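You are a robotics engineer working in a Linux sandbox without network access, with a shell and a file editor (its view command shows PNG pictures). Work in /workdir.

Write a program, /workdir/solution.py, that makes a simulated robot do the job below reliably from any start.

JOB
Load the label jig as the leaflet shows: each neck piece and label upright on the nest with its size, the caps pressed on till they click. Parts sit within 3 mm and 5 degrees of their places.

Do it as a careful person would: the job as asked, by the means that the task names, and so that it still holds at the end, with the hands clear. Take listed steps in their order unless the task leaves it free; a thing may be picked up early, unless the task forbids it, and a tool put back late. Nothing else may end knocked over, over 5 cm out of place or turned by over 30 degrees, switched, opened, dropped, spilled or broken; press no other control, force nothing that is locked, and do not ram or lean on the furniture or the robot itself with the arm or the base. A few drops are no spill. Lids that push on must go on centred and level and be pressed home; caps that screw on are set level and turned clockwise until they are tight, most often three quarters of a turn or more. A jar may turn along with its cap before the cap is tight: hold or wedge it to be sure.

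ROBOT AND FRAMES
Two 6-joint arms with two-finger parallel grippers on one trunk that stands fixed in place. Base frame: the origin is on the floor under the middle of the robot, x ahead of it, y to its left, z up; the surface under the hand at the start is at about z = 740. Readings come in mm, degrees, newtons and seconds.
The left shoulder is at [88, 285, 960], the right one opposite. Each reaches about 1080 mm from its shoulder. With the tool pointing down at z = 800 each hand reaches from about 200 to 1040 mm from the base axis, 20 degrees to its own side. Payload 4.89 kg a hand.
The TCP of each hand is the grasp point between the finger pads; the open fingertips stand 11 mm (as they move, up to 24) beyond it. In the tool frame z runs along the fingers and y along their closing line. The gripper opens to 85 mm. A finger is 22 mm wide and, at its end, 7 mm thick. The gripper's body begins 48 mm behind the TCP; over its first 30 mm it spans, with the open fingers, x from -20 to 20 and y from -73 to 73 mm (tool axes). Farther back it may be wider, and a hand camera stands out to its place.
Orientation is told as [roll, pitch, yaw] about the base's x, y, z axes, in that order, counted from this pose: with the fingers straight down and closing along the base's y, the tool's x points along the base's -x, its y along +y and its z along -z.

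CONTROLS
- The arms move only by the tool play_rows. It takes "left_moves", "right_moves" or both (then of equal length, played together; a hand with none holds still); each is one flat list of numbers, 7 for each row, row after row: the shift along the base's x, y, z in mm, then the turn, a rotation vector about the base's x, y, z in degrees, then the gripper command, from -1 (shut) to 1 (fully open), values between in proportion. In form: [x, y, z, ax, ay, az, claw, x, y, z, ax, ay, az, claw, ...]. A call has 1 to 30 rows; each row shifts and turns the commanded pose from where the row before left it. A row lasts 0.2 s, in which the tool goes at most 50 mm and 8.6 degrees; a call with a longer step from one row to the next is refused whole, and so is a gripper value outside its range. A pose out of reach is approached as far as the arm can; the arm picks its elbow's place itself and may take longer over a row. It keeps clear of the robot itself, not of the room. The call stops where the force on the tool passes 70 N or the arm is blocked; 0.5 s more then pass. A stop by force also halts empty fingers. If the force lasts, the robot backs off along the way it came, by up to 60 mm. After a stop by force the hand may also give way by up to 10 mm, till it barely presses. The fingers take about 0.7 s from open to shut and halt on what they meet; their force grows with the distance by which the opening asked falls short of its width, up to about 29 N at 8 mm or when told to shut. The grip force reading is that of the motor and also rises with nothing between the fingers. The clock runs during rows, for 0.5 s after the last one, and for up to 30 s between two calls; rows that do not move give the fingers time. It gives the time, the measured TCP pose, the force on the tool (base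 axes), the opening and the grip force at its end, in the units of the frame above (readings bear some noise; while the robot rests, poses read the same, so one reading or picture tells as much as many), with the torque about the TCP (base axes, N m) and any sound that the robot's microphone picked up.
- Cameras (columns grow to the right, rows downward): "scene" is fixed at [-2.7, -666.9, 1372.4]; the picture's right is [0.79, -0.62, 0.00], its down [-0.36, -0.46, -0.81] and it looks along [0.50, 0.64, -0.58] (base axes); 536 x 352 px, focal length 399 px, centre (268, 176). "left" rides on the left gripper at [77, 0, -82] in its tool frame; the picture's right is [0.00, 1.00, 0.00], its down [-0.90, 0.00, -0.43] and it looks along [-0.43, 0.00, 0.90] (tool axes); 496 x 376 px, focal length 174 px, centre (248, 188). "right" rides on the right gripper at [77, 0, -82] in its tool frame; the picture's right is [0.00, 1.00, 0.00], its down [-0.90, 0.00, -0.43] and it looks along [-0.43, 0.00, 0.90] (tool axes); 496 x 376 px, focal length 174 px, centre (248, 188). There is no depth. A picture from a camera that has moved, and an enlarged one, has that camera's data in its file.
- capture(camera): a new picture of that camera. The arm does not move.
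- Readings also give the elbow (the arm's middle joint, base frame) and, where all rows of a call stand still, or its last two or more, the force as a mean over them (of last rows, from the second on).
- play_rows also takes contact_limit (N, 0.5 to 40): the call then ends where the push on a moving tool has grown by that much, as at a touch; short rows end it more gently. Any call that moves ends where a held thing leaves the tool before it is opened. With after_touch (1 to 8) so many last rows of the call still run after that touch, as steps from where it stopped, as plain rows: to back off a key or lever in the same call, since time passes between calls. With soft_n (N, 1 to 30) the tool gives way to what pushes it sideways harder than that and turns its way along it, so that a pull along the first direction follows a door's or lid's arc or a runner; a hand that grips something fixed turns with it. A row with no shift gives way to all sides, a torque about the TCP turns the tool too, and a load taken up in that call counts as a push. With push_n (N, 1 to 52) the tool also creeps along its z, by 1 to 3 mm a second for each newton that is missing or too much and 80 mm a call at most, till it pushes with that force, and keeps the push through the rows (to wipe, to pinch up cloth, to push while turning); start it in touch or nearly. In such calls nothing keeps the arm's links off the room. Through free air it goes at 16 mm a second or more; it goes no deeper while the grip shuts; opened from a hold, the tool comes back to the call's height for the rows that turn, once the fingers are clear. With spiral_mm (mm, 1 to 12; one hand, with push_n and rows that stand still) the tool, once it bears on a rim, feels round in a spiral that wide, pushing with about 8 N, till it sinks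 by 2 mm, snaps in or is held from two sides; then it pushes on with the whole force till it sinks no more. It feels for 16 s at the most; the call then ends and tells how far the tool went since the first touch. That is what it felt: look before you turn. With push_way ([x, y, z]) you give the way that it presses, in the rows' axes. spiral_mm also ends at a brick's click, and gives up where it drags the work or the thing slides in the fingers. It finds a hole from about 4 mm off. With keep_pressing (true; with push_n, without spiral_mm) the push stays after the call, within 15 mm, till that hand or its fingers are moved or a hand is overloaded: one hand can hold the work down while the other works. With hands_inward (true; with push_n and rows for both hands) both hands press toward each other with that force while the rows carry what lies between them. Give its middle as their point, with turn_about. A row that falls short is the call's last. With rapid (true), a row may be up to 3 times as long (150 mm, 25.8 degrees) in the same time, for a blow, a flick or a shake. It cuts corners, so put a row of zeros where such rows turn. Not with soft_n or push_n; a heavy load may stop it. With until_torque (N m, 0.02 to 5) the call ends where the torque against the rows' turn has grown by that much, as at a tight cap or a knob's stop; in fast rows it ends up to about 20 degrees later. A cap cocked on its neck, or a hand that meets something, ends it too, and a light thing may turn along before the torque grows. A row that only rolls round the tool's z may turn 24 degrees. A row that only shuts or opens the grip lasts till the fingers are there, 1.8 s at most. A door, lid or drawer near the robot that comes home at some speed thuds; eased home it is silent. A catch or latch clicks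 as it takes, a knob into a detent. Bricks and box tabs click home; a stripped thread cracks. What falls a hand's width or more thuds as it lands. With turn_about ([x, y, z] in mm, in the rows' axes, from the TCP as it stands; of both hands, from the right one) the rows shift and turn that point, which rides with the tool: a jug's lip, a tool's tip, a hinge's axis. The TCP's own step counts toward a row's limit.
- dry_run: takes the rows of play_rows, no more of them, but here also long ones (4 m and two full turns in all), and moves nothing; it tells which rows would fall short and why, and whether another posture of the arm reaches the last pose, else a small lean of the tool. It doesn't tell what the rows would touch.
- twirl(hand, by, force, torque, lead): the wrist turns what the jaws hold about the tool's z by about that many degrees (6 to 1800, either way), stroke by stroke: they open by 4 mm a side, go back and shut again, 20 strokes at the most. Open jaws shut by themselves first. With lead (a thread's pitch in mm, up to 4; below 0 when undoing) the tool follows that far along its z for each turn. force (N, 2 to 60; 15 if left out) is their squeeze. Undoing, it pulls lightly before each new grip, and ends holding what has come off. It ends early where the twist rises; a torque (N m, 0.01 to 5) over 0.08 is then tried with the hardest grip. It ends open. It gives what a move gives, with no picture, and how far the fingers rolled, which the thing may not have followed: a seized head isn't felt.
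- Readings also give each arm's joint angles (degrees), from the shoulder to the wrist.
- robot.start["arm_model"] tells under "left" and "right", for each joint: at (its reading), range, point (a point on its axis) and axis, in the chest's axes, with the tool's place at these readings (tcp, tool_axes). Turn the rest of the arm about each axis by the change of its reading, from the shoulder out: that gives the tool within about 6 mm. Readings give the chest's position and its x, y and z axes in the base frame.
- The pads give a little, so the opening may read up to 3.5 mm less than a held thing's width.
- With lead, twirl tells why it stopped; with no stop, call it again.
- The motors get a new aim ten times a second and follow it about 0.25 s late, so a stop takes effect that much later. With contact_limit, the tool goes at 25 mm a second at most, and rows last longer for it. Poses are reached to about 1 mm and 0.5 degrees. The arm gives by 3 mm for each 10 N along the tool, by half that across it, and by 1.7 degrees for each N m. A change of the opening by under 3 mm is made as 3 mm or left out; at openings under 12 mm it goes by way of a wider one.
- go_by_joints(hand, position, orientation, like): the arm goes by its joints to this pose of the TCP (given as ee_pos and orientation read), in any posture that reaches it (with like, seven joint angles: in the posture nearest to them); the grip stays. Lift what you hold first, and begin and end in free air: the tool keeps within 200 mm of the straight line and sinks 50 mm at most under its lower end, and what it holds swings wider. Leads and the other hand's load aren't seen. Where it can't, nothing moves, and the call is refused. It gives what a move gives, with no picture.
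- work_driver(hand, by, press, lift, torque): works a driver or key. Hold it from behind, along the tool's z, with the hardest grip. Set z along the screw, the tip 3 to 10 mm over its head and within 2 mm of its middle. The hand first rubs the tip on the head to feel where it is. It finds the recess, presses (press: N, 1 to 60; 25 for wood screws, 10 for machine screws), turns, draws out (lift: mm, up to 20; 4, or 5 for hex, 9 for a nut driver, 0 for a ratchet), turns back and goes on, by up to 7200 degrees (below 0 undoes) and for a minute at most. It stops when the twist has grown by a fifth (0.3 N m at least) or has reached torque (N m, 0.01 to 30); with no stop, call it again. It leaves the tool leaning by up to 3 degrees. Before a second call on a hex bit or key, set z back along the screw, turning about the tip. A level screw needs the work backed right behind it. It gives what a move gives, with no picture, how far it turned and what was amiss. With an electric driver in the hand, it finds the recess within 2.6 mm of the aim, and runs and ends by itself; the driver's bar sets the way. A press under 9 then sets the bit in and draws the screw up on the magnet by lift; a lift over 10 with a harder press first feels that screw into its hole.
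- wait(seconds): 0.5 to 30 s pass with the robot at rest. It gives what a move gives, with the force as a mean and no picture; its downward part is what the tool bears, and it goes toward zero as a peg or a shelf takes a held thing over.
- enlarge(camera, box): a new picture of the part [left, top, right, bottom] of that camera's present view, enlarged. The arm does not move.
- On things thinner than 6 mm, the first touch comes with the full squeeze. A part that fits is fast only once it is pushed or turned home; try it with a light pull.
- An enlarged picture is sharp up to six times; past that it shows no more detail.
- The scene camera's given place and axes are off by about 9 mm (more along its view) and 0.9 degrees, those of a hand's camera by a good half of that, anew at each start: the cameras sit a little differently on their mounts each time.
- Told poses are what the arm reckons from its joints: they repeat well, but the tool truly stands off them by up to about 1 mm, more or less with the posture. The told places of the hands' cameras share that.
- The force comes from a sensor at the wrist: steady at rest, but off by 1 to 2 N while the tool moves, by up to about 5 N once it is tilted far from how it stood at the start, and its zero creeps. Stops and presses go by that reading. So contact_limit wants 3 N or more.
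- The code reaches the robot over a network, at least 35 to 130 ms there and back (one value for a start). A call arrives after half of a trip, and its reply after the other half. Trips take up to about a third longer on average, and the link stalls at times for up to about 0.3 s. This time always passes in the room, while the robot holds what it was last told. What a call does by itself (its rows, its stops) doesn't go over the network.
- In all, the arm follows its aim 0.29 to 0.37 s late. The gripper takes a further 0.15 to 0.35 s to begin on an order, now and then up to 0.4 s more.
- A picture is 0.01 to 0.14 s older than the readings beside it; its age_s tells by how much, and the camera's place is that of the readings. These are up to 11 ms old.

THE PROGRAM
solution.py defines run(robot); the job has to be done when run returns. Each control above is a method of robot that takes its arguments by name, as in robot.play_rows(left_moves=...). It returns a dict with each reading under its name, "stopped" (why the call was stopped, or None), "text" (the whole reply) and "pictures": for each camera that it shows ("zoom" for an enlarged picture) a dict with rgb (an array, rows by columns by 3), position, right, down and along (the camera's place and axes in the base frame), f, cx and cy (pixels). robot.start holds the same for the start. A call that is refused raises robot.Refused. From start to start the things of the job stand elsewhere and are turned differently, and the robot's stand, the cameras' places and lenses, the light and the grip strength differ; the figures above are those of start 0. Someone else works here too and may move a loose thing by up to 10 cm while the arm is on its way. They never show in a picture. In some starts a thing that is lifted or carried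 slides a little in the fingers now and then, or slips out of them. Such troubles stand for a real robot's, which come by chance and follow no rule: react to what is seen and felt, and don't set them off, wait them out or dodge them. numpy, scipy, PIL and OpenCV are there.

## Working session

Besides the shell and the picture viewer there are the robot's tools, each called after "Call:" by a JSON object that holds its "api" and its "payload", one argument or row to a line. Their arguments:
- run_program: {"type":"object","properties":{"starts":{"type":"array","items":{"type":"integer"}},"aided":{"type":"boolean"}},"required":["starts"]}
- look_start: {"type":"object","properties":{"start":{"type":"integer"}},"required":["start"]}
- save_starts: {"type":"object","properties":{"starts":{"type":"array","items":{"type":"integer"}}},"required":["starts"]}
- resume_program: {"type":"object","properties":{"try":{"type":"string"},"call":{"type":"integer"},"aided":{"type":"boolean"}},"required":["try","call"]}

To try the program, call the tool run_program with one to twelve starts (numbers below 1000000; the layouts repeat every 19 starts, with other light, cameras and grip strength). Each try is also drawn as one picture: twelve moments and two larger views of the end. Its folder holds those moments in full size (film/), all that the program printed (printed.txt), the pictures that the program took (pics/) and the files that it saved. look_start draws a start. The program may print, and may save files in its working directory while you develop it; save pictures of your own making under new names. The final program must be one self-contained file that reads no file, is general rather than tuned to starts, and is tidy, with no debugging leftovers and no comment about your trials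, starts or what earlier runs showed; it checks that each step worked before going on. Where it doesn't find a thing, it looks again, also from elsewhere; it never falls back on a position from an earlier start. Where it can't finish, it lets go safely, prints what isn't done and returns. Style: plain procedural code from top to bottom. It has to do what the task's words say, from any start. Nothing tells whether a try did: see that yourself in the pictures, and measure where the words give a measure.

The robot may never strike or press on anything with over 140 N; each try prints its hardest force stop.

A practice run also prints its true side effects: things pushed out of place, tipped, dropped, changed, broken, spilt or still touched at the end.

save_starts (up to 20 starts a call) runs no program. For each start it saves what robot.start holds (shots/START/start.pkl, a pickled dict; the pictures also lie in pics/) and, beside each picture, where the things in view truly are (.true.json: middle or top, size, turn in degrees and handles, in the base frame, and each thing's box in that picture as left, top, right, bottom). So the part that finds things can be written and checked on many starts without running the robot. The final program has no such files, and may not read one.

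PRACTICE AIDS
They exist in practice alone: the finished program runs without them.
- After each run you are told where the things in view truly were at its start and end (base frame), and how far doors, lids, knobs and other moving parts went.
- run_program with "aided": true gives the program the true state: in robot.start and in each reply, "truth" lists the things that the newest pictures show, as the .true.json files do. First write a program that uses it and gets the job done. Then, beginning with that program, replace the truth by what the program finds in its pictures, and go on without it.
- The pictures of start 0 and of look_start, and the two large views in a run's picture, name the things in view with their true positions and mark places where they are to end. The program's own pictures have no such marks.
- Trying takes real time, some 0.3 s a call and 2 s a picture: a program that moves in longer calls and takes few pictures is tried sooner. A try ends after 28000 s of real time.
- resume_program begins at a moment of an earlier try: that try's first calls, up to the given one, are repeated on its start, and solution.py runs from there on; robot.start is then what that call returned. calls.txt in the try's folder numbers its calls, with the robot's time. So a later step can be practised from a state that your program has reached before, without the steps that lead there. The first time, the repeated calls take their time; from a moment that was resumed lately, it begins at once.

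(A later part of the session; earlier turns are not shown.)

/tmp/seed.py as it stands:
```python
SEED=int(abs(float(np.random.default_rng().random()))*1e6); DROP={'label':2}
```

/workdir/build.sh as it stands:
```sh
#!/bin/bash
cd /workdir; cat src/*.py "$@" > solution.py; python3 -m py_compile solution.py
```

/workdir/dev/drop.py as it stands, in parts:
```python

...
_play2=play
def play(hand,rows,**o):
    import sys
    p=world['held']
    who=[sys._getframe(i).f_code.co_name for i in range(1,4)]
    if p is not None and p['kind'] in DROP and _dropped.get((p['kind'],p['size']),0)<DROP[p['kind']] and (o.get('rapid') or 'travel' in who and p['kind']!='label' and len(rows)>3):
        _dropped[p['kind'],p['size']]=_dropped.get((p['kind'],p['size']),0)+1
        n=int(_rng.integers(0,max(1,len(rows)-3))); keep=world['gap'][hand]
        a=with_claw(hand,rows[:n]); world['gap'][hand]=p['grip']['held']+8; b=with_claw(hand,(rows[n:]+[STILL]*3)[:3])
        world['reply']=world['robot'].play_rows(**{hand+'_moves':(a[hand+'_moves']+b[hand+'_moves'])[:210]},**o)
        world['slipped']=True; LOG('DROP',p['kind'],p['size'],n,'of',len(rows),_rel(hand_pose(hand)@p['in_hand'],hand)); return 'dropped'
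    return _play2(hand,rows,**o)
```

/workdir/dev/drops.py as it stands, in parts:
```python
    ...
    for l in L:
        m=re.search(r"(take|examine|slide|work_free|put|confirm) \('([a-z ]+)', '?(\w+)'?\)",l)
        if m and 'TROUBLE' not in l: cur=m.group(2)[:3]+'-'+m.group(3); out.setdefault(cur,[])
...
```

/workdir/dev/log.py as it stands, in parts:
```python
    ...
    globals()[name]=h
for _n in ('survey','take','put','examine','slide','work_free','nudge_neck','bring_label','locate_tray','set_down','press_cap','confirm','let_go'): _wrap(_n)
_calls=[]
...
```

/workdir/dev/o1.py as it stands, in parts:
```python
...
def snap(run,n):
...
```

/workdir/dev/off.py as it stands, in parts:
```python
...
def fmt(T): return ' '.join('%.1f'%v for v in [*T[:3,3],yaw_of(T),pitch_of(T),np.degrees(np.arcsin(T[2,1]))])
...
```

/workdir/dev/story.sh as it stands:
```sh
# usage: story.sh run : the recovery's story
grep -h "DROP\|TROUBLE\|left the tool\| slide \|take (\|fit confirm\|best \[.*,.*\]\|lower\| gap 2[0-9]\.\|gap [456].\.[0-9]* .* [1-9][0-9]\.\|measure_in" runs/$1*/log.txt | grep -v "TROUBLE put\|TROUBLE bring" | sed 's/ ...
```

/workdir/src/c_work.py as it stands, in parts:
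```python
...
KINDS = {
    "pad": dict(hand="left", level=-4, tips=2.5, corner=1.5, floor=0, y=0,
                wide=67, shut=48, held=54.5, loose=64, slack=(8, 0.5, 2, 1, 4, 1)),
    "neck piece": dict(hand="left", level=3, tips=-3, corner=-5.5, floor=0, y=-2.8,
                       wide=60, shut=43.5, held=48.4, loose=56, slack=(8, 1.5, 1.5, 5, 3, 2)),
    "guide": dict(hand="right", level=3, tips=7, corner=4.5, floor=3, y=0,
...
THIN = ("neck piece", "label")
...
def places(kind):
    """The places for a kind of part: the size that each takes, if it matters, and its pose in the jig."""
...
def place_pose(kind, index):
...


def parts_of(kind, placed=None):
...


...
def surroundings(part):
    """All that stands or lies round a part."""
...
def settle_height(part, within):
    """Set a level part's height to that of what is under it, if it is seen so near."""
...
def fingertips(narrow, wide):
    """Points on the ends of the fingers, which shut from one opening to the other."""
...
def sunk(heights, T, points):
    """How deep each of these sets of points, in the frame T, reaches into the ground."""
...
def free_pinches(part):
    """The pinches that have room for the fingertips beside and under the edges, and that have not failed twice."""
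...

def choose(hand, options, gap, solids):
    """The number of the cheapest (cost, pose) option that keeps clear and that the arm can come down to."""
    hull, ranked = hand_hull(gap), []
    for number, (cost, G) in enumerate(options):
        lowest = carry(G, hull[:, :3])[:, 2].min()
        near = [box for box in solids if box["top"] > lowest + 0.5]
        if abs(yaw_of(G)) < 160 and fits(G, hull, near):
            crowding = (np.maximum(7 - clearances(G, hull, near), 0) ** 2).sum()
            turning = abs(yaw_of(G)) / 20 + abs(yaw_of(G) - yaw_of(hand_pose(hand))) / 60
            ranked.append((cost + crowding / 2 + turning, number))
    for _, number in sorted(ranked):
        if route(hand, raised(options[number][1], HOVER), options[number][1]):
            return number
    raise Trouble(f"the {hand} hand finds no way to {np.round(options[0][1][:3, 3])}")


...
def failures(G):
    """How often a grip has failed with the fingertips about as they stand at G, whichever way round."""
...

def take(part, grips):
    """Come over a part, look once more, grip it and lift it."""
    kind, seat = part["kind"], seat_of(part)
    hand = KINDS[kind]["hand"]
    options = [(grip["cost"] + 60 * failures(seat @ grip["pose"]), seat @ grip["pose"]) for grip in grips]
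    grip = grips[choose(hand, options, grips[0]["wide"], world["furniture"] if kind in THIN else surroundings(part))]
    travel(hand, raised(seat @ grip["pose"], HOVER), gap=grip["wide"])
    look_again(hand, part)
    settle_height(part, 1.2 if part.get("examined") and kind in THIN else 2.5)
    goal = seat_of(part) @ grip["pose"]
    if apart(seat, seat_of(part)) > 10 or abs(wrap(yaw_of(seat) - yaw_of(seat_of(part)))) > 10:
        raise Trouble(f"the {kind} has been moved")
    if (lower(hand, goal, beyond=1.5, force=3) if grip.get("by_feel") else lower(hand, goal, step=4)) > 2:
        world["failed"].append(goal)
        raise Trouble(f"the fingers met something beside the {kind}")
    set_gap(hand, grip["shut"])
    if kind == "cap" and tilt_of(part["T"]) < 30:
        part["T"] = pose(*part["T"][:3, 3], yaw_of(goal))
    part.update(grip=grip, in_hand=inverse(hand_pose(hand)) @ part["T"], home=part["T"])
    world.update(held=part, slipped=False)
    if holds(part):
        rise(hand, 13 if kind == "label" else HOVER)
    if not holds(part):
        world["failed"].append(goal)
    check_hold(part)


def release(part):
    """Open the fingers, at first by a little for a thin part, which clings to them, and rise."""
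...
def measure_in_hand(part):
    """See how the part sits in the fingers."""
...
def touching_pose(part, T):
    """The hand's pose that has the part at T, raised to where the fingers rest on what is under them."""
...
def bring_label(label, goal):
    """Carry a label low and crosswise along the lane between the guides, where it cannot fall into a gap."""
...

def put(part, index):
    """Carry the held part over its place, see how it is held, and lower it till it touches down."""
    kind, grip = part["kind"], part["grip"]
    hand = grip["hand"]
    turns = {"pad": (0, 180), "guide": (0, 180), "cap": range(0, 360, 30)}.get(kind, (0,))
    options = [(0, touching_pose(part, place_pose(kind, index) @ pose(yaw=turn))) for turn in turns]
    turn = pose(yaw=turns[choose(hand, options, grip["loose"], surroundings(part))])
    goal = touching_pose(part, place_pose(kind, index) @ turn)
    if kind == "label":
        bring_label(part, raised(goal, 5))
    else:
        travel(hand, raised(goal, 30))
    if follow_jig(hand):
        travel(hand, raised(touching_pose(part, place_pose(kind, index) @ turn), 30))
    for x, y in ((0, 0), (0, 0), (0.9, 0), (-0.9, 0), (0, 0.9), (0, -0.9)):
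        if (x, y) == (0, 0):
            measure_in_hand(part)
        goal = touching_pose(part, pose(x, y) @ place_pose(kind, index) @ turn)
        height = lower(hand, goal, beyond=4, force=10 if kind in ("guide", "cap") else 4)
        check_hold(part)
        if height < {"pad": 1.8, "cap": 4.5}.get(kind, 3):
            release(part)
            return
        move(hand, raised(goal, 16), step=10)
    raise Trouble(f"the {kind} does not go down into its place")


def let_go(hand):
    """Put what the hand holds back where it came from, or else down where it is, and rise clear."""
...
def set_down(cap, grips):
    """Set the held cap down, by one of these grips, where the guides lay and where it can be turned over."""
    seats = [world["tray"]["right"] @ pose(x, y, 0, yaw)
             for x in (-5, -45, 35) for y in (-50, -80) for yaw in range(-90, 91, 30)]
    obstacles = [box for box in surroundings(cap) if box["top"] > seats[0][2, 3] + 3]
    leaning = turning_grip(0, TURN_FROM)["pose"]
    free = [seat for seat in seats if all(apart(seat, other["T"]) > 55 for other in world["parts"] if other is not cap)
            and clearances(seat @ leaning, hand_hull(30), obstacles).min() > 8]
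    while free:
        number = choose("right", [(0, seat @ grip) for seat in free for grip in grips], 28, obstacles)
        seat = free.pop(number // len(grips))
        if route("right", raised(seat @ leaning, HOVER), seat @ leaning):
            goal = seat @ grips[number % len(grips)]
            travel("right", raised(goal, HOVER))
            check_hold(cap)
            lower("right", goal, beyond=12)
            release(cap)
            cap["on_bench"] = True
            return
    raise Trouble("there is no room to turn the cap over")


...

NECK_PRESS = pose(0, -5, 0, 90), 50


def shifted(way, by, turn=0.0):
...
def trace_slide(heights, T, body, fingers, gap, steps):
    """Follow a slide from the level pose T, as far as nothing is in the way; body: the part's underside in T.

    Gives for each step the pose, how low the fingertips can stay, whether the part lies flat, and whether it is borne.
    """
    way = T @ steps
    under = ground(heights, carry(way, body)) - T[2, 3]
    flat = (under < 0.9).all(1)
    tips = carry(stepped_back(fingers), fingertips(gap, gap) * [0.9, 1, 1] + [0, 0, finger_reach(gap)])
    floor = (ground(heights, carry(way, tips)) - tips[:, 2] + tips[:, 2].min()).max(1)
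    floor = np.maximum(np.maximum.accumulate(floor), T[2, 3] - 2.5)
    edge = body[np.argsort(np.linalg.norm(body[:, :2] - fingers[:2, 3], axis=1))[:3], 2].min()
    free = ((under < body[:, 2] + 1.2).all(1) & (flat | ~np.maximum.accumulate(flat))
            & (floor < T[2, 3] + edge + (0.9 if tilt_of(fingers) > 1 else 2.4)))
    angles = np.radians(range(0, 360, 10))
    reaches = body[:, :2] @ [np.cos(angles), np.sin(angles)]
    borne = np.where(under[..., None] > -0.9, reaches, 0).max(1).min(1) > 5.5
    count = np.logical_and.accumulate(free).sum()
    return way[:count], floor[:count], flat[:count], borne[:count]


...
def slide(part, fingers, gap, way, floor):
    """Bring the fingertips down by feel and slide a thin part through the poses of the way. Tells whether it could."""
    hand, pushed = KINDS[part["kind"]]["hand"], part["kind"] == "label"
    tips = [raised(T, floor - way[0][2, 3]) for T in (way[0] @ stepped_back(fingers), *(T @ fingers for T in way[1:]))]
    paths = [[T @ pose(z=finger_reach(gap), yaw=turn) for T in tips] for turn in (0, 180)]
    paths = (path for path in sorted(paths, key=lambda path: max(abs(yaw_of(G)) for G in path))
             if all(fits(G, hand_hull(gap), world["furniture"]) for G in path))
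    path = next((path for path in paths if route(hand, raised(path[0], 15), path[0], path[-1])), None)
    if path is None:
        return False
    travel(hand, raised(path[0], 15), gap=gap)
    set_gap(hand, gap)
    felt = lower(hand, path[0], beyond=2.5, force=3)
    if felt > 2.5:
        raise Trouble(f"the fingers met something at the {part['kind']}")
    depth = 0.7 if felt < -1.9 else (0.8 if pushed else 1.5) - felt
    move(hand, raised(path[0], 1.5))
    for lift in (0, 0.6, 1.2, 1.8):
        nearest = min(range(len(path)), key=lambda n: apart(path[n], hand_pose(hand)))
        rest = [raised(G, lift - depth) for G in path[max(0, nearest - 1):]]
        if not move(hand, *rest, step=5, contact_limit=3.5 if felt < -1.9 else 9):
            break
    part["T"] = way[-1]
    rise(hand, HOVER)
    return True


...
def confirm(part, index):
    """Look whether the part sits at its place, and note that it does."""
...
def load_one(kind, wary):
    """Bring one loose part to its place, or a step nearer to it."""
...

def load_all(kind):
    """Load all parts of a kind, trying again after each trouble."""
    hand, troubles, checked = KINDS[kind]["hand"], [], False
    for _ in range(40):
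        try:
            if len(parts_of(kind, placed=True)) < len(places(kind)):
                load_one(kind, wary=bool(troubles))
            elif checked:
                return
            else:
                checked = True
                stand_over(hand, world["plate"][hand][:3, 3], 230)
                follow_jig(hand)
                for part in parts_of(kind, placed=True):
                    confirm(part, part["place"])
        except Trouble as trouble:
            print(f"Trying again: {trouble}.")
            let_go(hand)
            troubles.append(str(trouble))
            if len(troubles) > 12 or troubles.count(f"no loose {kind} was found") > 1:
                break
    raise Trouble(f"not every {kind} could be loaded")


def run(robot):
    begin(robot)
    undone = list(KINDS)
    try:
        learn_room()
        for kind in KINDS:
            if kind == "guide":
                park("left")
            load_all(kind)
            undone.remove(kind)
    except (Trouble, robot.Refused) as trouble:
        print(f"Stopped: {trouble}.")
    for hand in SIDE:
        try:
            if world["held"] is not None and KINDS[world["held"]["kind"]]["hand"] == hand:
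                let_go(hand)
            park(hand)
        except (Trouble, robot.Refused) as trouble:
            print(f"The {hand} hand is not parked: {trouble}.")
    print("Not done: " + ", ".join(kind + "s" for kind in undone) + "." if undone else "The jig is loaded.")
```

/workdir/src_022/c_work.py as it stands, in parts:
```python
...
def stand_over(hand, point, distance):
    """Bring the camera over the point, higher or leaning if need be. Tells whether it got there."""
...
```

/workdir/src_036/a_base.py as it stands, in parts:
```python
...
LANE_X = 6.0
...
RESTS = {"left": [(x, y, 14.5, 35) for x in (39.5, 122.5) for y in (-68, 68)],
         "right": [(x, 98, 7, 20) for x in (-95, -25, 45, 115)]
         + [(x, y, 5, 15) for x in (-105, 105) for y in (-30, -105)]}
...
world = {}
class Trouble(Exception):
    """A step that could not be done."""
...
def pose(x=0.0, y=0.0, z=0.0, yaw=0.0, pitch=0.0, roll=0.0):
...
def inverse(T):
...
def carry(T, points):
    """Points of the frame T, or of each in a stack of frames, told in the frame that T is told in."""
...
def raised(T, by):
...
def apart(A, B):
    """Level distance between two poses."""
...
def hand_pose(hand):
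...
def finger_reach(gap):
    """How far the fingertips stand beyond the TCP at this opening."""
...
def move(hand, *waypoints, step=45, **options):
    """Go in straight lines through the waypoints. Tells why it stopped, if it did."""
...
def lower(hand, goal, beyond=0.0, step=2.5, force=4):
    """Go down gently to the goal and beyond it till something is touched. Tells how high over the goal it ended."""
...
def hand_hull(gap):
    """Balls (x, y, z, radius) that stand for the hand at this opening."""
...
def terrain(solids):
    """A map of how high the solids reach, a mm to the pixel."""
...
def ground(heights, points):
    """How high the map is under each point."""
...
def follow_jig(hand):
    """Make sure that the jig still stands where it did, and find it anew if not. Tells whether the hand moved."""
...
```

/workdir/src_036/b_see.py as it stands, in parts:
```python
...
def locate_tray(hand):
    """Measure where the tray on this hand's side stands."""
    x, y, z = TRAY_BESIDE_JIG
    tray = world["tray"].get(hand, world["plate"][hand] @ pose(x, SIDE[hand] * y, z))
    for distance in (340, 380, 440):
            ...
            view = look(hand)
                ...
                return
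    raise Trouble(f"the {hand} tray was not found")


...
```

```bash
cd /workdir && sh dev/story.sh 036_start22 | tail -32; cat runs/036_start22/printed.txt | tail -15
```

```text
 699.8 take ('label', 'S') call 757
 705.6    lower 6.7 62.8 31.3 -0.1 -0.0 0.0 -> -0.2 
 707.2    gap 25.0 28.1 18.0
 711.5    fit measure_in_hand [210] label S | 51.5 61.2 22.8 -90.0 -0.5 -0.1 | s 0.83
 713.5    lower 51.0 58.9 36.5 -90.0 0.3 -0.2 -> -0.8 
 717.2    fit confirm [211] label S | 51.7 59.8 9.5 -89.5 -0.3 -0.1 | s 1.00
 724.5    best [212, 213, 214] label L | -142.0 -192.8 2.9 -89.7 -0.0 -0.1 | s 0.86
 724.5 take ('label', 'L') call 786
 731.9    lower -142.1 -192.7 22.6 -89.7 -0.0 0.0 -> -0.9 
 733.6    gap 25.0 28.1 17.8
 736.5 DROP label L 1 of 21 6.1 -189.7 15.0 -0.0 0.1 0.2
 747.9    best [219, 220, 221] label L | -89.8 -191.2 1.1 -58.6 -5.5 9.1 | s 0.99
 747.9 take ('label', 'L') call 816
 756.0    lower -82.4 -209.6 24.2 -57.1 4.3 9.1 -> -1.7 
 757.3    gap 25.0 28.1 18.1
 760.1 DROP label L 2 of 22 5.9 -190.7 22.4 0.2 0.3 -0.2
 771.6    best [226, 227, 228] label L | -60.6 -188.4 2.1 -39.5 8.7 -7.2 | s 0.98
 771.6 take ('label', 'L') call 846
 778.1    lower -74.8 -173.0 24.9 -39.5 8.7 -7.2 -> -0.6 
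 779.7    gap 25.0 28.1 17.9
 785.4    fit measure_in_hand [231] label L | -37.6 59.7 21.5 -88.9 -1.1 2.4 | s 0.98
 787.5    lower -38.9 84.2 37.4 -90.7 0.8 -2.3 -> -1.1 
 791.3    fit confirm [232] label L | -43.3 65.5 9.3 -90.2 0.6 0.1 | s 0.50
 791.3 TROUBLE confirm the label does not sit true
 799.5    best [233, 234, 235] label L | -43.1 66.7 11.7 -90.0 0.8 0.3 | s 0.50
 799.5    best [233, 234, 235] label L | -42.4 68.6 22.6 -88.7 -23.0 -1.5 | s 0.45
 799.5    best [233, 234, 235] label L | -43.1 66.7 11.7 -89.9 0.8 0.2 | s 0.50
 821.8    best [246, 247, 248] label XL | -36.8 -58.5 12.7 -9.2 0.0 0.1 | s 0.98
 821.8 take ('label', 'XL') call 914
 830.2    lower -36.8 -57.9 28.3 80.8 -0.0 0.0 -> -2.2 
 831.8    gap 54.5 58.1 17.5
 838.9    lower -36.6 -57.8 26.6 80.6 -0.3 -0.0 -> 0.4 
Trying again: a label is not in the fingers.
Trying again: a label is not in the fingers.
Trying again: the right hand finds no way to [406. -59. 785.].
Trying again: the right hand finds no way to [407. -58. 785.].
Trying again: a label is not in the fingers.
Trying again: a label is not in the fingers.
Trying again: a label is not in the fingers.
Trying again: a label is not in the fingers.
Trying again: a label is not in the fingers.
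Trying again: a label is not in the fingers.
Trying again: the label does not sit true.
Trying again: a label is not where it was.
Trying again: the right hand finds no way to [407. -60. 785.].
Stopped: not every label could be loaded.
Not done: labels.
```

```bash
cd /workdir && grep -n "== load_one label\|slide \|best \[.*,.*\]" runs/036_start12/log.txt | tail -22 | cut -c1-200; cat dev/off.py
```

```text
321: 565.6    best [165, 166, 167] label XL | 5.4 -60.3 13.2 179.3 0.1 0.1 | d 1.0 -0.2 1.1 -0.1 -1.4 -0.3 | s 0.98
334: 583.9 == load_one label call 604
336: 591.8    best [172, 173, 174] label S | -59.8 -197.0 3.3 -90.0 -0.0 -0.2 | d -0.1 -0.5 0.3 0.0 0.5 -0.2 | s 1.00
348: 608.9 == load_one label call 628
357: 625.8    best [183, 184, 185] label S | 6.0 0.3 12.7 -180.0 0.3 -0.1 | d 0.2 0.2 0.6 -0.0 0.0 1.0 | s 0.99
369: 639.3 == load_one label call 668
378: 654.0    best [192, 193, 194] label S | 5.5 -1.0 12.7 178.6 0.3 -0.1 | d 0.5 0.3 0.6 -0.1 -0.1 0.1 | s 0.98
391: 674.3 == load_one label call 708
393: 682.3    best [199, 200, 201] label M | 80.4 -197.0 3.1 -90.1 -0.2 0.0 | d 0.2 -0.5 0.1 -0.1 -0.0 -0.0 | s 0.96
405: 699.4 == load_one label call 732
412: 712.6    best [207, 208, 209] label M | 19.3 -59.6 9.2 179.8 19.4 0.0 | d 0.0 0.4 1.1 0.1 0.7 0.2 | s 0.99
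424: 726.8 == load_one label call 766
431: 739.5    best [215, 216, 217] label L | -129.7 -197.2 2.9 -89.9 -0.1 -0.2 | d 0.1 -0.5 -0.1 -0.0 -0.4 -0.4 | s 1.00
443: 757.4 == load_one label call 800
450: 767.1    best [222, 223, 224] label L | 5.9 -15.0 12.7 179.6 0.2 0.1 | d 0.2 0.1 0.6 0.0 0.2 0.5 | s 1.00
452: 767.1 slide ('label', 'L') 30 call 818 fingers 0.0 24.6 3.8 -90.0 20.0 0.0 | 5.9 -15.0 12.1 179.6 -0.0 0.0 -> 5.9 -12.0 12.1 179.6 -0.0 0.0 floor 10.0
455: 779.8 == load_one label call 826
457: 787.6    best [225, 226, 227] label L | 5.5 -12.3 12.7 179.5 0.2 -0.1 | d 0.4 0.3 0.7 -0.1 0.2 -0.1 | s 0.98
469: 802.7 == load_one label call 850
476: 812.4    best [232, 233, 234] label L | -38.9 58.9 12.7 -179.9 0.2 0.1 | d 0.4 0.3 0.7 0.0 -0.3 1.2 | s 0.99
489: 832.0 == load_one label call 885
491: 840.0    best [239, 240, 241] label M | 8.4 -54.6 12.7 179.2 0.2 -0.0 | d 0.6 -0.2 0.6 -0.4 -1.1 -0.1 | s 0.99
import sys,json,glob,pickle
src=''.join(open(f).read() for f in sorted(glob.glob('/workdir/src/*.py')))
exec(compile(src,'src','exec'),globals())
world.update(mount={c:np.zeros(6) for c in ('left','right','scene')},white={c:np.ones(3,np.float32) for c in ('left','right','scene')})
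def loadpic(f):
    d=json.load(open(f[:-4]+'.json')); d['rgb']=cv2.imread(f)[:,:,::-1]; return d
def loadview(f):
    v=pickle.load(open(f,'rb')); v['rgb']=v['rgb'].astype(np.float32)/v.get('white',1); v['free']=v['free'].astype(np.float32); return v
def show(ims,n,out='m1.png',k=1):
    ims=[cv2.resize(np.clip(i,0,255).astype(np.uint8),None,fx=k,fy=k,interpolation=cv2.INTER_AREA) for i in ims]
    ims=[i if i.ndim==3 else np.dstack([i]*3) for i in ims]
    h=max(i.shape[0] for i in ims); w=max(i.shape[1] for i in ims)
    o=np.zeros((h*((len(ims)+n-1)//n),w*n,3),np.uint8)
    for j,i in enumerate(ims): o[h*(j//n):h*(j//n)+i.shape[0],w*(j%n):w*(j%n)+i.shape[1]]=i
    cv2.imwrite(out,o[:,:,::-1])
def fits_of(run):
    out=[]; f=open(f'/workdir/runs/{run}/fits.pkl','rb')
    while True:
        try: out.append(pickle.load(f))
        except EOFError: return out
def V(run,n): return loadview(f'/workdir/runs/{run}/v/{n:03d}.pkl')
def fmt(T): return ' '.join('%.1f'%v for v in [*T[:3,3],yaw_of(T),pitch_of(T),np.degrees(np.arcsin(T[2,1]))])
def draw(v,kind=None,size=None,T=None,text='',gain=1.4):
    im=np.clip(v['rgb']*gain,0,255); im[v['free']<.5]*=[1,.8,1]; im=np.ascontiguousarray(im.astype(np.uint8))
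    if kind:
        for p in project(v,carry(T,outline(kind,size,v,T)[0])): cv2.circle(im,(int(round(p[0]*8)),int(round(p[1]*8))),8,(0,255,255),-1,cv2.LINE_AA,3)
    cv2.putText(im,text,(5,22),0,.7,(255,255,0),2); return im
```

```bash
cd /workdir && cat dev/v.py; python3 dev/v.py 036_start22 4 0.7 231 232 233 234; ls runs/036_start22 runs/036_start22/film
```

```text
# usage: v.py run ncols scale n1 n2 ...   (views with the last fit drawn)
exec(open('/workdir/dev/off.py').read())
run=sys.argv[1]; F=fits_of(run); ims=[]
for n in map(int,sys.argv[4:]):
    f=[f for f in F if n in f['views']]; v=V(run,n)
    if f:
        g=[x for x in f if x['who'] in('<genexpr>','best_fit')]; f=max(g,key=lambda x:x['support']) if g and f[-1] is g[-1] else f[-1]
        ims.append(draw(v,f['kind'],f['size'],f['T'],f"{n} {f['who'][:10]} {f['support']:.2f}"))
    else: ims.append(draw(v,text=str(n)))
show(ims,int(sys.argv[2]),k=float(sys.argv[3]))
runs/036_start22:
calls.txt
film
film.png
fits.pkl
log.txt
pics
printed.txt
solution.py
v
w

runs/036_start22/film:
00_0s.png
01_35s.png
02_75s.png
03_99s.png
04_143s.png
05_205s.png
06_286s.png
07_393s.png
08_547s.png
09_643s.png
10_756s.png
11_847s.png
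```

View /workdir/m1.png

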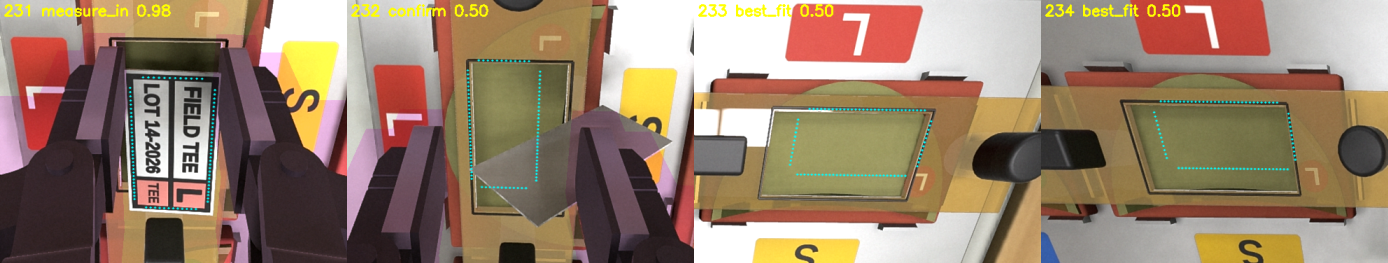

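```bash
cd /workdir && cat > /tmp/c.py <<'E'
exec(open('/workdir/dev/o1.py').read())
snap('036_start12',800)
P=world['plate']['right']
for p in world['parts']: print(p['kind'],p['size'],p['place'],fmt(inverse(P)@p['T']))
p=[p for p in parts_of('label') if p['size']=='L'][0]
p['T']=P@pose(5.9,-15,12.7,179.6,.2,.1); p['examined']=True
settle_height(p,1.2); print(fmt(inverse(P)@p['T']))
g=free_pinches(p); print(len(g)); print([ (fmt(inverse(P)@b)) for b in world['failed']])
H=terrain(surroundings(p))
for y in range(-40,11,5): print(y,np.round(ground(H,carry(P,[(x,y,0) for x in range(-24,37,3)]))-P[2,3],1))
E
python3 /tmp/c.py
```

```text
pad None 3 -37.0 -58.7 -0.4 -89.5 -0.4 0.8
pad None 1 53.0 -58.8 -0.4 -89.8 0.1 0.2
pad None 0 52.3 62.2 -0.4 -89.7 0.4 0.0
pad None 2 -38.1 61.2 -0.4 -89.7 -0.2 -0.1
neck piece S 0 51.5 62.0 7.6 -90.1 -0.2 0.3
neck piece M 1 52.1 -58.1 7.6 -89.9 0.1 0.2
neck piece XL 3 -38.3 -58.1 7.6 -89.7 0.0 -0.4
neck piece L 2 -37.0 61.6 7.6 -89.7 0.2 -0.3
guide None 1 -39.1 -0.0 9.1 -89.6 -0.2 1.1
guide None 0 50.7 0.4 9.1 -90.2 -0.1 0.3
cap None 1 51.3 -124.1 12.1 0.0 -0.1 0.3
cap None 2 -39.0 124.6 12.1 0.0 -0.2 -0.2
cap None 0 51.3 124.7 12.1 -0.0 -0.0 -0.3
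cap None 3 -38.9 -123.9 12.1 0.0 -0.3 0.2
label XL 3 -39.4 -60.3 9.1 -89.6 0.1 0.0
label S 0 50.9 59.6 9.1 -89.3 0.4 0.1Traceback (most recent call last):
  File "/tmp/c.py", line 5, in <module>
    p=[p for p in parts_of('label') if p['size']=='L'][0]
      ~~~~~~~~~~~~~~~~~~~~~~~~~~~~~~~~~~~~~~~~~~~~~~~~^^^
IndexError: list index out of range
```

```bash
cd /workdir && cat > /tmp/c.py <<'E'
exec(open('/workdir/dev/o1.py').read())
snap('036_start12',800)
P=world['plate']['right']
p=dict(kind='label',size='L',place=None); world['parts'].append(p)
p['T']=P@pose(5.9,-15,12.7,179.6,.2,.1); p['examined']=True
settle_height(p,1.2); print(fmt(inverse(P)@p['T']))
g=free_pinches(p); print(len(g)); print([ (fmt(inverse(P)@b)) for b in world['failed']])
H=terrain(surroundings(p))
for y in range(-40,11,5): print(y,np.round(ground(H,carry(P,[(x,y,0) for x in range(-24,37,3)]))-P[2,3],1))
E
python3 /tmp/c.py
```

```text
5.9 -15.0 12.1 179.6 0.2 0.1
115
[]
-40 [ 9.1 12.1 12.1  9.1  9.1  0.   0.   0.   0.   0.   0.   0.   0.   0.
  0.   0.   0.   9.1 12.1 12.1  9.1]
-35 [ 9.1 12.1 12.1  9.1  9.1  0.   0.   0.   0.   0.   0.   0.   0.   0.
  0.   0.   0.   9.1 12.1 12.1  9.1]
-30 [ 9.1 12.1 12.1  9.1  9.1  0.   0.   0.   0.   0.   0.   0.   0.   0.
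  0.   0.   0.   9.1 12.1 12.1  9.1]
-25 [12.1 12.1 12.1  9.1  9.1  5.   0.   0.   0.   0.   0.   0.   0.   0.
  0.   5.   0.   9.1 12.1 12.1 12.1]
-20 [12.1 12.1 12.1  9.1  9.1  5.   0.   0.   0.   0.   0.   0.   0.   0.
  0.   5.   0.   9.1 12.1 12.1 12.1]
-15 [12.1 12.1 12.1  9.1  9.1  5.   0.   0.   0.   0.   0.   0.   0.   0.
  0.   5.   0.   9.1 12.1 12.1 12.1]
-10 [12.1 12.1 12.1  9.1  9.1  0.   0.   0.   0.   0.   0.   0.   0.   0.
  0.   0.   0.   9.1 12.1 12.1 12.1]
-5 [12.1 12.1 12.1  7.6  7.6  0.   0.   0.   0.   0.   0.   0.   0.   0.
  0.   0.   0.   7.6 12.1 12.1 12.1]
0 [12.1 12.1 12.1  0.   0.   0.   0.   0.   0.   0.   0.   0.   0.   0.
  0.   0.   0.   0.  12.1 12.1 12.1]
5 [12.1 12.1 12.1  0.   0.   0.   0.   0.   0.   0.   0.   0.   0.   0.
  0.   0.   0.   0.  12.1 12.1 12.1]
10 [12.1 12.1 12.1  7.6  7.6  0.   0.   0.   0.   0.   0.   0.   0.   0.
  0.   0.   7.6  7.6 12.1 12.1 12.1]
```

```bash
cd /workdir && grep -n -A9 "best \[.*,.*\] label \(XL\|L\) | [0-9.]* -1[56]" runs/036_start18/log.txt | grep "best\|lower\|TROUBLE\|gap\|==" | cut -c1-220 | head -60; grep -n -A9 "best \[.*,.*\] label S | [0-9.]* -1[56]" runs/036_start34/log.txt | grep "best\|lower\|TROUBLE\|gap\|==" | cut -c1-220
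```

```text
315: 536.5    best [159, 160, 161] label XL | 4.4 -155.9 -7.6 -0.0 0.1 -16.2 | d 0.3 -0.8 -0.8 0.2 -0.8 -21.2 | s 0.79
318- 541.3 TROUBLE take a label is not where it was
320- 542.8 == load_one label call 603
322- 546.2    best [165] label None | -59.8 -197.1 1.5 89.9 -0.7 0.3 | d -0.1 0.2 -0.6 -0.2 -0.7 0.3 | s 0.99
324- 546.2    best [166] label None | -129.6 -197.0 2.8 90.2 0.4 -0.1 | d 0.1 3.0 0.7 0.1 0.4 -0.1 | s 1.00
331: 553.1    best [169, 170, 171] label XL | 4.2 -155.1 -6.3 0.0 0.1 -24.7 | d -0.1 -0.2 0.3 -0.2 -0.5 -0.3 | s 0.97
334- 560.8    lower 4.6 -148.8 9.9 90.0 44.7 0.1 -> 15.4 err -11.2 0.4 10.6 -0.1 0.0 -0.2 [-0.4, 0.2, 2.6] [0.17, -0.1, 0.03] stopped in row 12 (right hand)
335- 560.8 TROUBLE take the fingers met something beside the label
337- 562.3 == load_one label call 629
339- 569.7    best [173, 174, 175] label S | -59.7 -197.0 2.7 -89.9 0.3 -0.2 | d 0.1 -0.2 -0.3 -0.0 0.8 -1.0 | s 0.96
485: 773.9    best [244, 245, 246] label L | 4.7 -150.0 3.9 179.8 -0.1 -36.0 | d -0.4 4.4 -3.6 0.8 1.0 -5.0 | s 0.60
486: 773.9    best [244, 245, 246] label L | 4.8 -150.0 3.9 179.8 -0.1 -36.0 | d -0.6 8.5 -10.4 0.8 1.0 -5.0 | s 0.60
487: 773.9    best [244, 245, 246] label L | 4.8 -150.0 3.9 179.8 -0.1 -36.0 | d -0.2 0.3 3.3 0.8 1.0 -5.0 | s 0.60
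490- 783.0    lower 5.0 -152.2 20.0 -90.1 -0.1 0.0 -> -0.4 err 0.2 0.3 -0.4 -0.1 0.1 0.2 [0.1, 0.5, 0.8] [-0.06, 0.01, 0.03] 
491- 784.4    gap 53.9 54.2 0.0
492- 784.4 TROUBLE take a label is not in the fingers
494- 785.9    gap 62.9 63.2 0.1
495- 787.4 == load_one label call 919
500: 808.1    best [254, 255, 256] label L | 4.8 -150.3 4.1 179.8 -0.1 -37.7 | d -0.2 -6.4 -6.4 0.1 -0.7 -63.0 | s 0.59
501: 808.1    best [254, 255, 256] label L | 3.7 -152.1 8.3 176.7 6.6 46.6 | d 1.0 -6.3 -10.6 -5.6 4.1 21.6 | s 0.46
502: 808.1    best [254, 255, 256] label L | 7.2 -150.0 -9.6 179.5 0.6 32.7 | d -2.5 -9.1 -11.5 -0.4 -0.1 7.4 | s 0.58
505- 814.7    best [258] label None | 4.7 -148.2 3.9 179.8 -0.0 0.1 | d 0.5 -5.0 -0.3 4.7 -0.0 0.1 | s 0.59
507- 818.2    lower 5.4 -144.0 15.7 -88.3 -29.0 -2.9 -> 5.4 err 3.5 -0.6 4.1 0.3 0.8 -0.0 [-1.7, -0.4, 1.3] [0.08, -0.05, 0.02] stopped in row 12 (right hand)
508- 818.2 TROUBLE take the fingers met something beside the label
510- 819.6 == load_one label call 959
513: 826.8    best [259, 260, 261] label L | 4.9 -150.0 3.9 179.8 -0.1 -35.8 | d -0.5 -5.1 -3.6 -2.0 2.1 -74.8 | s 0.59
514: 826.8    best [259, 260, 261] label L | 3.6 -151.3 -11.4 179.9 -0.1 42.8 | d 0.8 -3.7 -3.9 -2.0 2.1 3.7 | s 0.60
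517- 837.5    lower 3.0 -159.3 11.3 -90.1 45.0 0.1 -> 1.1 err -0.7 1.4 0.9 -0.3 -0.1 -0.0 [0.0, -0.1, -0.5] [0.1, 0.07, 0.03] stopped in row 19 (right hand)
518- 839.2    gap 53.9 58.1 18.6
520- 840.2 TROUBLE put the right hand finds no way to [429.  11. 777.]
522- 845.7    lower 5.9 -160.4 13.3 -90.4 44.9 0.2 -> 7.0 err -4.9 0.1 5.0 0.1 -0.2 0.2 [0.6, 0.3, -0.7] [0.09, 0.13, 0.05] stopped in row 16 (right hand)
523- 847.4    gap 60.1 60.1 0.0
527: 857.9    best [263, 264, 265] label L | 5.4 -153.7 -5.9 179.8 0.2 22.6 | d -2.2 0.7 -2.6 0.2 0.0 -20.4 | s 0.69
528: 857.9    best [263, 264, 265] label L | 5.4 -153.7 -5.9 179.8 0.1 22.6 | d -2.1 -4.7 -8.4 0.2 0.0 -20.4 | s 0.69
529: 857.9    best [263, 264, 265] label L | 5.4 -153.7 -5.9 179.8 0.2 22.6 | d -2.2 6.2 3.3 0.2 0.1 -20.4 | s 0.71
532- 868.5    lower 5.1 -161.6 11.3 -90.2 45.0 -0.0 -> 2.4 err -1.7 0.2 1.8 0.1 0.1 -0.3 [0.2, 0.7, -0.3] [0.01, 0.08, 0.03] stopped in row 19 (right hand)
533- 868.5 TROUBLE take the fingers met something beside the label
409: 810.7    best [201, 202, 203] label S | 6.1 -161.2 -3.9 1.0 -0.1 -0.1 | d -0.1 -0.2 0.1 -0.1 0.2 -0.9 | s 0.98
412- 818.1    lower 5.7 -146.8 12.1 91.0 45.0 0.0 -> 14.4 err -10.5 0.1 9.9 0.2 -0.3 0.0 [-0.8, -0.6, -0.3] [0.03, -0.17, 0.2] stopped in row 9 (right hand):
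413- 818.1 TROUBLE take the fingers met something beside the label
415- 819.7 == load_one label call 821
417: 828.1    best [205, 206, 207] label S | 6.0 -161.2 -4.4 1.0 -0.2 -0.1 | d 0.1 -0.1 -0.4 0.0 -0.1 -0.0 | s 0.98
420- 837.5    lower 5.8 -149.7 13.4 91.0 20.0 0.0 -> 0.2 err 1.5 -0.9 0.8 0.0 0.1 -0.0 [-0.6, -0.3, -0.4] [0.05, -0.12, 0.06] stopped in row 19 (right hand)
421- 839.4    gap 52.7 56.0 18.0
425- 846.0 TROUBLE bring_label a label is not in the fingers
426- 846.0 TROUBLE put a label is not in the fingers
```

```bash
cd /workdir && python3 - <<'E'
import re
f='src/c_work.py'; s=open(f).read()
def rep(a,b):
    global s
    assert s.count(a)==1,(s.count(a),a); s=s.replace(a,b)
rep('''    grip = grips[choose(hand, options, grips[0]["wide"], world["furniture"] if kind in THIN else surroundings(part))]
''','''    solids = [box for box in surroundings(part) if kind not in THIN or box["top"] > seat[2, 3] + 8]
    grip = grips[choose(hand, options, [grip["wide"] for grip in grips], solids)]
''')
rep('''    if (lower(hand, goal, beyond=1.5, force=3) if grip.get("by_feel") else lower(hand, goal, step=4)) > 2:
        world["failed"].append(goal)
        raise Trouble(f"the fingers met something beside the {kind}")
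''','''    felt = lower(hand, goal, beyond=1.5, force=3) if grip.get("by_feel") else lower(hand, goal, step=4)
    if felt > 2:
        world["failed"].append(goal)
        raise Trouble(f"the fingers met something beside the {kind}")
    if grip.get("by_feel"):
        move(hand, raised(goal, felt + 3), raised(goal, felt + 0.4), step=2)
''')
rep('''def choose(hand, options, gap, solids):
    """The number of the cheapest (cost, pose) option that keeps clear and that the arm can come down to."""
    hull, ranked = hand_hull(gap), []
    for number, (cost, G) in enumerate(options):
''','''def choose(hand, options, solids):
    """The number of the cheapest (cost, pose, opening) that keeps clear and that the arm can come down to."""
    ranked = []
    for number, (cost, G, gap) in enumerate(options):
        hull = hand_hull(gap)
''')
rep('''    options = [(grip["cost"] + 60 * failures(seat @ grip["pose"]), seat @ grip["pose"]) for grip in grips]
''','''    options = [(grip["cost"] + 60 * failures(G), G, grip["wide"]) for grip in grips for G in [seat @ grip["pose"]]]
''')
rep('''choose(hand, options, [grip["wide"] for grip in grips], solids)''','choose(hand, options, solids)')
rep('''    options = [(0, touching_pose(part, place_pose(kind, index) @ pose(yaw=turn))) for turn in turns]
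    turn = pose(yaw=turns[choose(hand, options, grip["loose"], surroundings(part))])
''','''    options = [(0, touching_pose(part, place_pose(kind, index) @ pose(yaw=turn)), grip["loose"]) for turn in turns]
    turn = pose(yaw=turns[choose(hand, options, surroundings(part))])
''')
rep('''choose("right", [(0, seat @ grip) for seat in free for grip in grips], 28, obstacles)''','''choose("right", [(0, seat @ grip, 28) for seat in free for grip in grips], obstacles)''')
rep('''def put(part, index):
''','''def held_squarely(label):
    """Whether a label is held by its long edges and about its middle, as it has to be to go into a window."""
    tips = carry(inverse(label["in_hand"]), [0, 0, -finger_reach(label["grip"]["held"])])
    return label["grip"]["held"] < 40 and abs(tips[0]) < 12.5


def shelve(label):
    """Lay the held label where it can be pinched squarely: on a free rest, or across the lane."""
    grip, solids = label["grip"], surroundings(label)
    hand, heights = grip["hand"], ndimage.maximum_filter(terrain(solids), 5) + 1.2
    seats = [world["tray"][hand] @ pose(x, y, 7, yaw) for x, y, *_ in RESTS[hand][:4] for yaw in (-90, 90)]
    seats += [world["plate"][hand] @ pose(LANE_X, y, 12.5, yaw) for y in (-60, 60) for yaw in (0, 180)]
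    others = [other["T"] for other in parts_of("label", placed=False) if other is not label]
    seats = [seat for seat in seats if all(apart(seat, T) > 55 for T in others)]

    def option(seat):
        G = seat @ inverse(label["in_hand"])
        lift = sunk(heights, G, fingertips(grip["held"], grip["loose"]))
        return 5 * lift + apart(G, hand_pose(hand)) / 10, raised(G, lift), grip["loose"]
    seat = seats[choose(hand, [option(seat) for seat in seats], solids)]
    bring_label(label, raised(option(seat)[1], 5))
    measure_in_hand(label)
    lower(hand, option(seat)[1], force=3)
    release(label)
    label["T"] = seat


def put(part, index):
''')
rep('''        take(part, grips)
        put(part, index)
''','''        take(part, grips)
        if kind == "label" and not held_squarely(part):
            return shelve(part)
        put(part, index)
''')
# slides: fingertips that need not rest on anything hover
rep('''    floor = np.maximum(np.maximum.accumulate(floor), T[2, 3] - 2.5)
''','''    floor = np.maximum(np.maximum.accumulate(floor), T[2, 3] - HANG)
''')
rep('''NECK_PRESS = pose(0, -5, 0, 90), 50
''','''NECK_PRESS = pose(0, -5, 0, 90), 50
HANG = 1.7
''')
rep('''    felt = lower(hand, path[0], beyond=2.5, force=3)
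    if felt > 2.5:
        raise Trouble(f"the fingers met something at the {part['kind']}")
    depth = 0.7 if felt < -1.9 else (0.8 if pushed else 1.5) - felt
''','''    hanging = floor < way[0][2, 3] - HANG + 0.01
    felt = lower(hand, path[0], beyond=0 if hanging else 2.5, force=3)
    if felt > 2.5:
        raise Trouble(f"the fingers met something at the {part['kind']}")
    depth = 0 if hanging else 0.7 if felt < -1.9 else (0.8 if pushed else 1.5) - felt
''')
rep('''contact_limit=3.5 if felt < -1.9 else 9):''','''contact_limit=3.5 if hanging or felt < -1.9 else 9):''')
rep('''    hand, troubles, checked = KINDS[kind]["hand"], [], False
    for _ in range(40):
        try:
''','''    hand, troubles, unsure, checked = KINDS[kind]["hand"], [], False, False
    for _ in range(60):
        try:
            if unsure:
                unsure = False
                locate_tray(hand)
                follow_jig(hand)
''')
rep('''            troubles.append(str(trouble))
            if len(troubles) > 12''','''            troubles.append(str(trouble))
            unsure = len(troubles) > 1 or "sit true" not in troubles[0]
            if len(troubles) > 16''')
open(f,'w').write(s)
E
grep -n "unsure" src/c_work.py; cat /tmp/b.py | head -60
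```

```text
787:    hand, troubles, unsure, checked = KINDS[kind]["hand"], [], False, False
790:            if unsure:
791:                unsure = False
808:            unsure = len(troubles) > 1 or "sit true" not in troubles[0]
exec(open('/workdir/dev/o1.py').read())
for run,n in (('031_start16',559),('030_start17',713),('030_start34',877),('030_start27',878)):
    snap(run,n); P=world['plate']['right']
    for p in parts_of('label',placed=False):
        if abs((inverse(P)@p['T'])[1,3]+195)>8 or run[:3]=='031': print(run); plan(p)
for rel in ((-30,-195,-4,-90),(-30,-260,-4,-60),(6,-235,-4,0),(45,-190,-4,70),(-160,-60,-12,-70),(-82,-60,0,-90),(6,-128,0,0),(51,-60,12.5,-45),(53.5,-62,9.5,-90),(-120,-126,-12,-87),(112,-60,-12,-90)):
    snap('030_start17',713); P=world['plate']['right']; p=parts_of('label',placed=False)[0]
    p['size']='M'; forget([q for q in parts_of('label',True) if q['size']=='M'])
    p['T']=P@pose(*rel); print(rel); plan(p)
```

```bash
cd /workdir && python3 - <<'E'
f='src/c_work.py'; s=open(f).read()
def rep(a,b):
    global s
    assert s.count(a)==1,(s.count(a),a); s=s.replace(a,b)
a=s.index('def load_all'); b=s.index('def run(')
s=s[:a]+'''def check_jig(hand):
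    stand_over(hand, world["plate"][hand][:3, 3], 230)
    follow_jig(hand)


def load_all(kind):
    """Load all parts of a kind and look them over, trying again after each trouble."""
    hand, troubles, unsure, checked = KINDS[kind]["hand"], [], False, False
    for _ in range(60):
        try:
            if unsure:
                locate_tray(hand)
                check_jig(hand)
                unsure = False
            if len(parts_of(kind, placed=True)) < len(places(kind)):
                load_one(kind, wary=bool(troubles))
            elif checked:
                return
            else:
                checked = True
                check_jig(hand)
                for part in parts_of(kind, placed=True):
                    confirm(part, part["place"])
        except Trouble as trouble:
            print(f"Trying again: {trouble}.")
            let_go(hand)
            troubles.append(str(trouble))
            unsure = True
            if len(troubles) > 16 or troubles.count(f"no loose {kind} was found") > 1:
                break
    raise Trouble(f"not every {kind} could be loaded")


'''+s[b:]
open(f,'w').write(s)
f='src/b_see.py'; s=open(f).read()
rep('''    """Measure where the tray on this hand's side stands."""''','''    """Measure where the tray on this hand's side stands, unless it is known and cannot be made out now."""''')
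rep('''    raise Trouble(f"the {hand} tray was not found")''','''    if hand not in world["tray"]:
        raise Trouble(f"the {hand} tray was not found")''')
open(f,'w').write(s)
E
sed -i "s/'bring_label','locate_tray'/'bring_label','shelve','locate_tray'/" dev/log.py
sed -i 's/(take|examine|slide|work_free|put|confirm)/(take|examine|slide|work_free|put|confirm|shelve)/; s/in(.take.,.slide.) and/in("take","slide","shelve") and/' dev/drops.py
python3 /tmp/b.py 2>&1 | cut -c1-170; cat dev/mkresume.py dev/quit.py
```

```text
031_start16
   M 28.7 -190.7 0.2 -150.6 -7.0 -4.0 pinches 8 cost 43 pose -6.5 -1.5 20.6 0.5 7.0 4.1 wide 37.0 held 28.1 tips -4.3
031_start16
   L -135.9 -193.9 3.0 -90.2 0.3 -0.3 pinches 309 cost 0 pose 0.0 -0.0 19.6 -0.0 -0.0 0.0 wide 37.0 held 28.1 tips -4.3
030_start17
   S 4.6 -42.5 3.6 -88.1 -0.2 -16.6 pinches 7 cost 58 pose 0.1 -1.8 16.6 90.0 -16.6 0.2 wide 64.7 held 55.8 tips -4.3
030_start34
   XL 0.4 -85.0 4.3 -87.0 -0.0 -20.2 pinches 4 cost 80 pose 0.0 3.2 17.5 90.0 -20.2 0.0 wide 66.5 held 57.6 tips -4.3
030_start27
   L -115.3 -126.3 -12.0 -86.8 -0.0 -0.3 pinches 0 
      NO PLAN 1.0s
(-30, -195, -4, -90)
   M -30.0 -195.0 -4.0 -90.0 -0.0 0.0 pinches 0 
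      slide 0.7s fingers 38.8 -0.0 3.8 180.0 20.0 0.0 12 -> -30.0 -171.0 -4.0 -90.0 -0.0 0.0 floor -4.0
   M -30.0 -171.0 -4.0 -90.0 -0.0 0.0 pinches 7 cost 55 pose -25.0 0.0 20.7 -0.0 -30.0 0.0 wide 37.0 held 28.1 tips -4.3
(-30, -260, -4, -60)
   M -30.0 -260.0 -4.0 -60.0 -0.0 0.0 pinches 0 
      slide 1.1s fingers 38.8 -0.0 3.8 180.0 20.0 0.0 12 -> -78.9 -230.1 -4.0 -0.0 -0.0 0.0 floor -4.0
   M -78.9 -230.1 -4.0 -0.0 -0.0 0.0 pinches 0 
      slide 0.8s fingers 38.8 -0.0 3.8 180.0 20.0 0.0 12 -> -168.9 -230.1 -4.0 -0.0 -0.0 0.0 floor -4.0
   M -168.9 -230.1 -4.0 -0.0 -0.0 0.0 pinches 0 
      slide 0.8s fingers 38.8 -0.0 3.8 180.0 20.0 0.0 12 -> -192.9 -230.1 -4.0 -0.0 -0.0 0.0 floor -4.0
   M -192.9 -230.1 -4.0 -0.0 -0.0 0.0 pinches 66 cost 24 pose -24.0 0.0 19.6 0.0 -0.0 0.0 wide 37.0 held 28.1 tips -4.3
(6, -235, -4, 0)
   M 6.0 -235.0 -4.0 0.0 -0.0 0.0 pinches 0 
      slide 1.1s fingers 38.8 -0.0 3.8 180.0 20.0 0.0 12 -> -84.0 -235.0 -4.0 -0.0 -0.0 0.0 floor -4.0
   M -84.0 -235.0 -4.0 -0.0 -0.0 0.0 pinches 0 
      slide 0.8s fingers 38.8 -0.0 3.8 180.0 20.0 0.0 12 -> -174.0 -235.0 -4.0 -0.0 -0.0 0.0 floor -4.0
   M -174.0 -235.0 -4.0 -0.0 -0.0 0.0 pinches 0 
      slide 0.8s fingers 38.8 -0.0 3.8 180.0 20.0 0.0 12 -> -192.0 -235.0 -4.0 -0.0 -0.0 0.0 floor -4.0
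   M -192.0 -235.0 -4.0 -0.0 -0.0 0.0 pinches 63 cost 24 pose -24.0 0.0 19.6 0.0 -0.0 0.0 wide 37.0 held 28.1 tips -4.3
(45, -190, -4, 70)
   M 45.0 -190.0 -4.0 70.0 -0.0 0.0 pinches 0 
      slide 0.7s fingers -38.8 0.0 3.8 0.0 20.0 0.0 12 -> 49.0 -169.5 -4.0 91.0 -0.0 0.0 floor -4.0
   M 49.0 -169.5 -4.0 91.0 -0.0 0.0 pinches 6 cost 69 pose 21.8 0.0 21.1 -0.0 20.0 0.0 wide 37.0 held 28.1 tips -4.3
(-160, -60, -12, -70)
   M -160.0 -60.0 -12.0 -70.0 -0.0 0.0 pinches 0 
      slide 1.0s fingers 0.0 24.6 3.8 -90.0 20.0 0.0 30 -> -233.3 -110.4 -12.0 -40.0 -0.0 0.0 floor -12.0
   M -233.3 -110.4 -12.0 -40.0 -0.0 0.0 pinches 0 
      slide 0.7s fingers 0.0 24.6 3.8 -90.0 20.0 0.0 30 -> -239.2 -120.7 -12.0 -12.0 -0.0 0.0 floor -12.0
   M -239.2 -120.7 -12.0 -12.0 -0.0 0.0 pinches 50 cost 31 pose -27.0 0.0 19.6 0.0 -0.0 0.0 wide 37.0 held 28.1 tips -4.3
(-82, -60, 0, -90)
   M -82.0 -60.0 0.0 -90.0 -0.0 0.0 pinches 0 
      NO PLAN 0.9s
(6, -128, 0, 0)
   M 6.0 -128.0 0.0 0.0 -0.0 0.0 pinches 0 
      NO PLAN 0.7s
(51, -60, 12.5, -45)
   M 51.0 -60.0 12.5 -45.0 -0.0 0.0 pinches 0 
      slide 0.1s fingers -0.0 -24.6 3.8 90.0 20.0 0.0 30 -> 55.5 -56.0 11.9 -59.0 -0.0 0.0 floor 11.9
   M 55.5 -56.0 11.9 -59.0 -0.0 0.0 pinches 0 
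      slide 0.1s fingers 0.0 24.6 3.8 -90.0 20.0 0.0 30 -> 47.3 -59.7 11.9 -80.0 -0.0 0.0 floor 11.9
   M 47.3 -59.7 11.9 -80.0 -0.0 0.0 pinches 0 
      slide 0.1s fingers -0.0 -24.6 3.8 90.0 20.0 0.0 30 -> 50.3 -59.2 11.9 -87.0 -0.0 0.0 floor 11.9
   M 50.3 -59.2 8.9 -87.0 -0.0 0.0 pinches 0 
(53.5, -62, 9.5, -90)
   M 53.5 -62.0 9.5 -90.0 -0.0 0.0 pinches 0 
      NO PLAN 0.8s
(-120, -126, -12, -87)
   M -120.0 -126.0 -12.0 -87.0 -0.0 0.0 pinches 0 
      NO PLAN 1.1s
(112, -60, -12, -90)
   M 112.0 -60.0 -12.0 -90.0 -0.0 0.0 pinches 0 
      NO PLAN 3.4s
# usage: mkresume.py run call [extra.py]  -> solution.py that goes on from that snapshot
import sys,glob,base64,py_compile
run,call=sys.argv[1],int(sys.argv[2])
src=''.join(open(f).read() for f in sorted(glob.glob('/workdir/src/*.py'))+['/workdir/dev/log.py'])
blob=base64.b64encode(open(f'/workdir/runs/{run}/w/{call:03d}.pkl','rb').read()).decode()
src+=f'''
import base64
_calls+=[0]*{call}
def learn_room():
    world.update(pickle.loads(base64.b64decode("{blob}"))); world.setdefault('failed',[])
def begin(robot): world.update(robot=robot,reply=robot.wait(seconds=0.5),slipped=False); _calls.pop() if 0 else 0
_load_all=load_all
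def load_all(kind):
    if len(parts_of(kind,placed=True))<len(places(kind)): _load_all(kind)
'''
for f in sys.argv[3:]: src+=open(f).read()
open('/workdir/solution.py','w').write(src); py_compile.compile('/workdir/solution.py')

# dev only: give up at the first hopeless part
_wf=work_free
def work_free(part,place):
    try: return _wf(part,place)
    except Trouble:
        world['hopeless']=world.get('hopeless',0)+1
        if len(parts_of(part['kind'],placed=False))==1 and world['hopeless']>1: raise world['robot'].Refused('hopeless')
        raise
```

```bash
cd /workdir && sed -i 's/n=int(_rng.integers/_rng=np.random.default_rng(SEED+int(world["reply"]["t"]*10)); n=int(_rng.integers/' dev/drop.py && echo "SEED=1; DROP={'label':2}" > /tmp/seed.py && ./build.sh dev/log.py /tmp/seed.py dev/drop.py dev/quit.py
```

```text
(no output)
```

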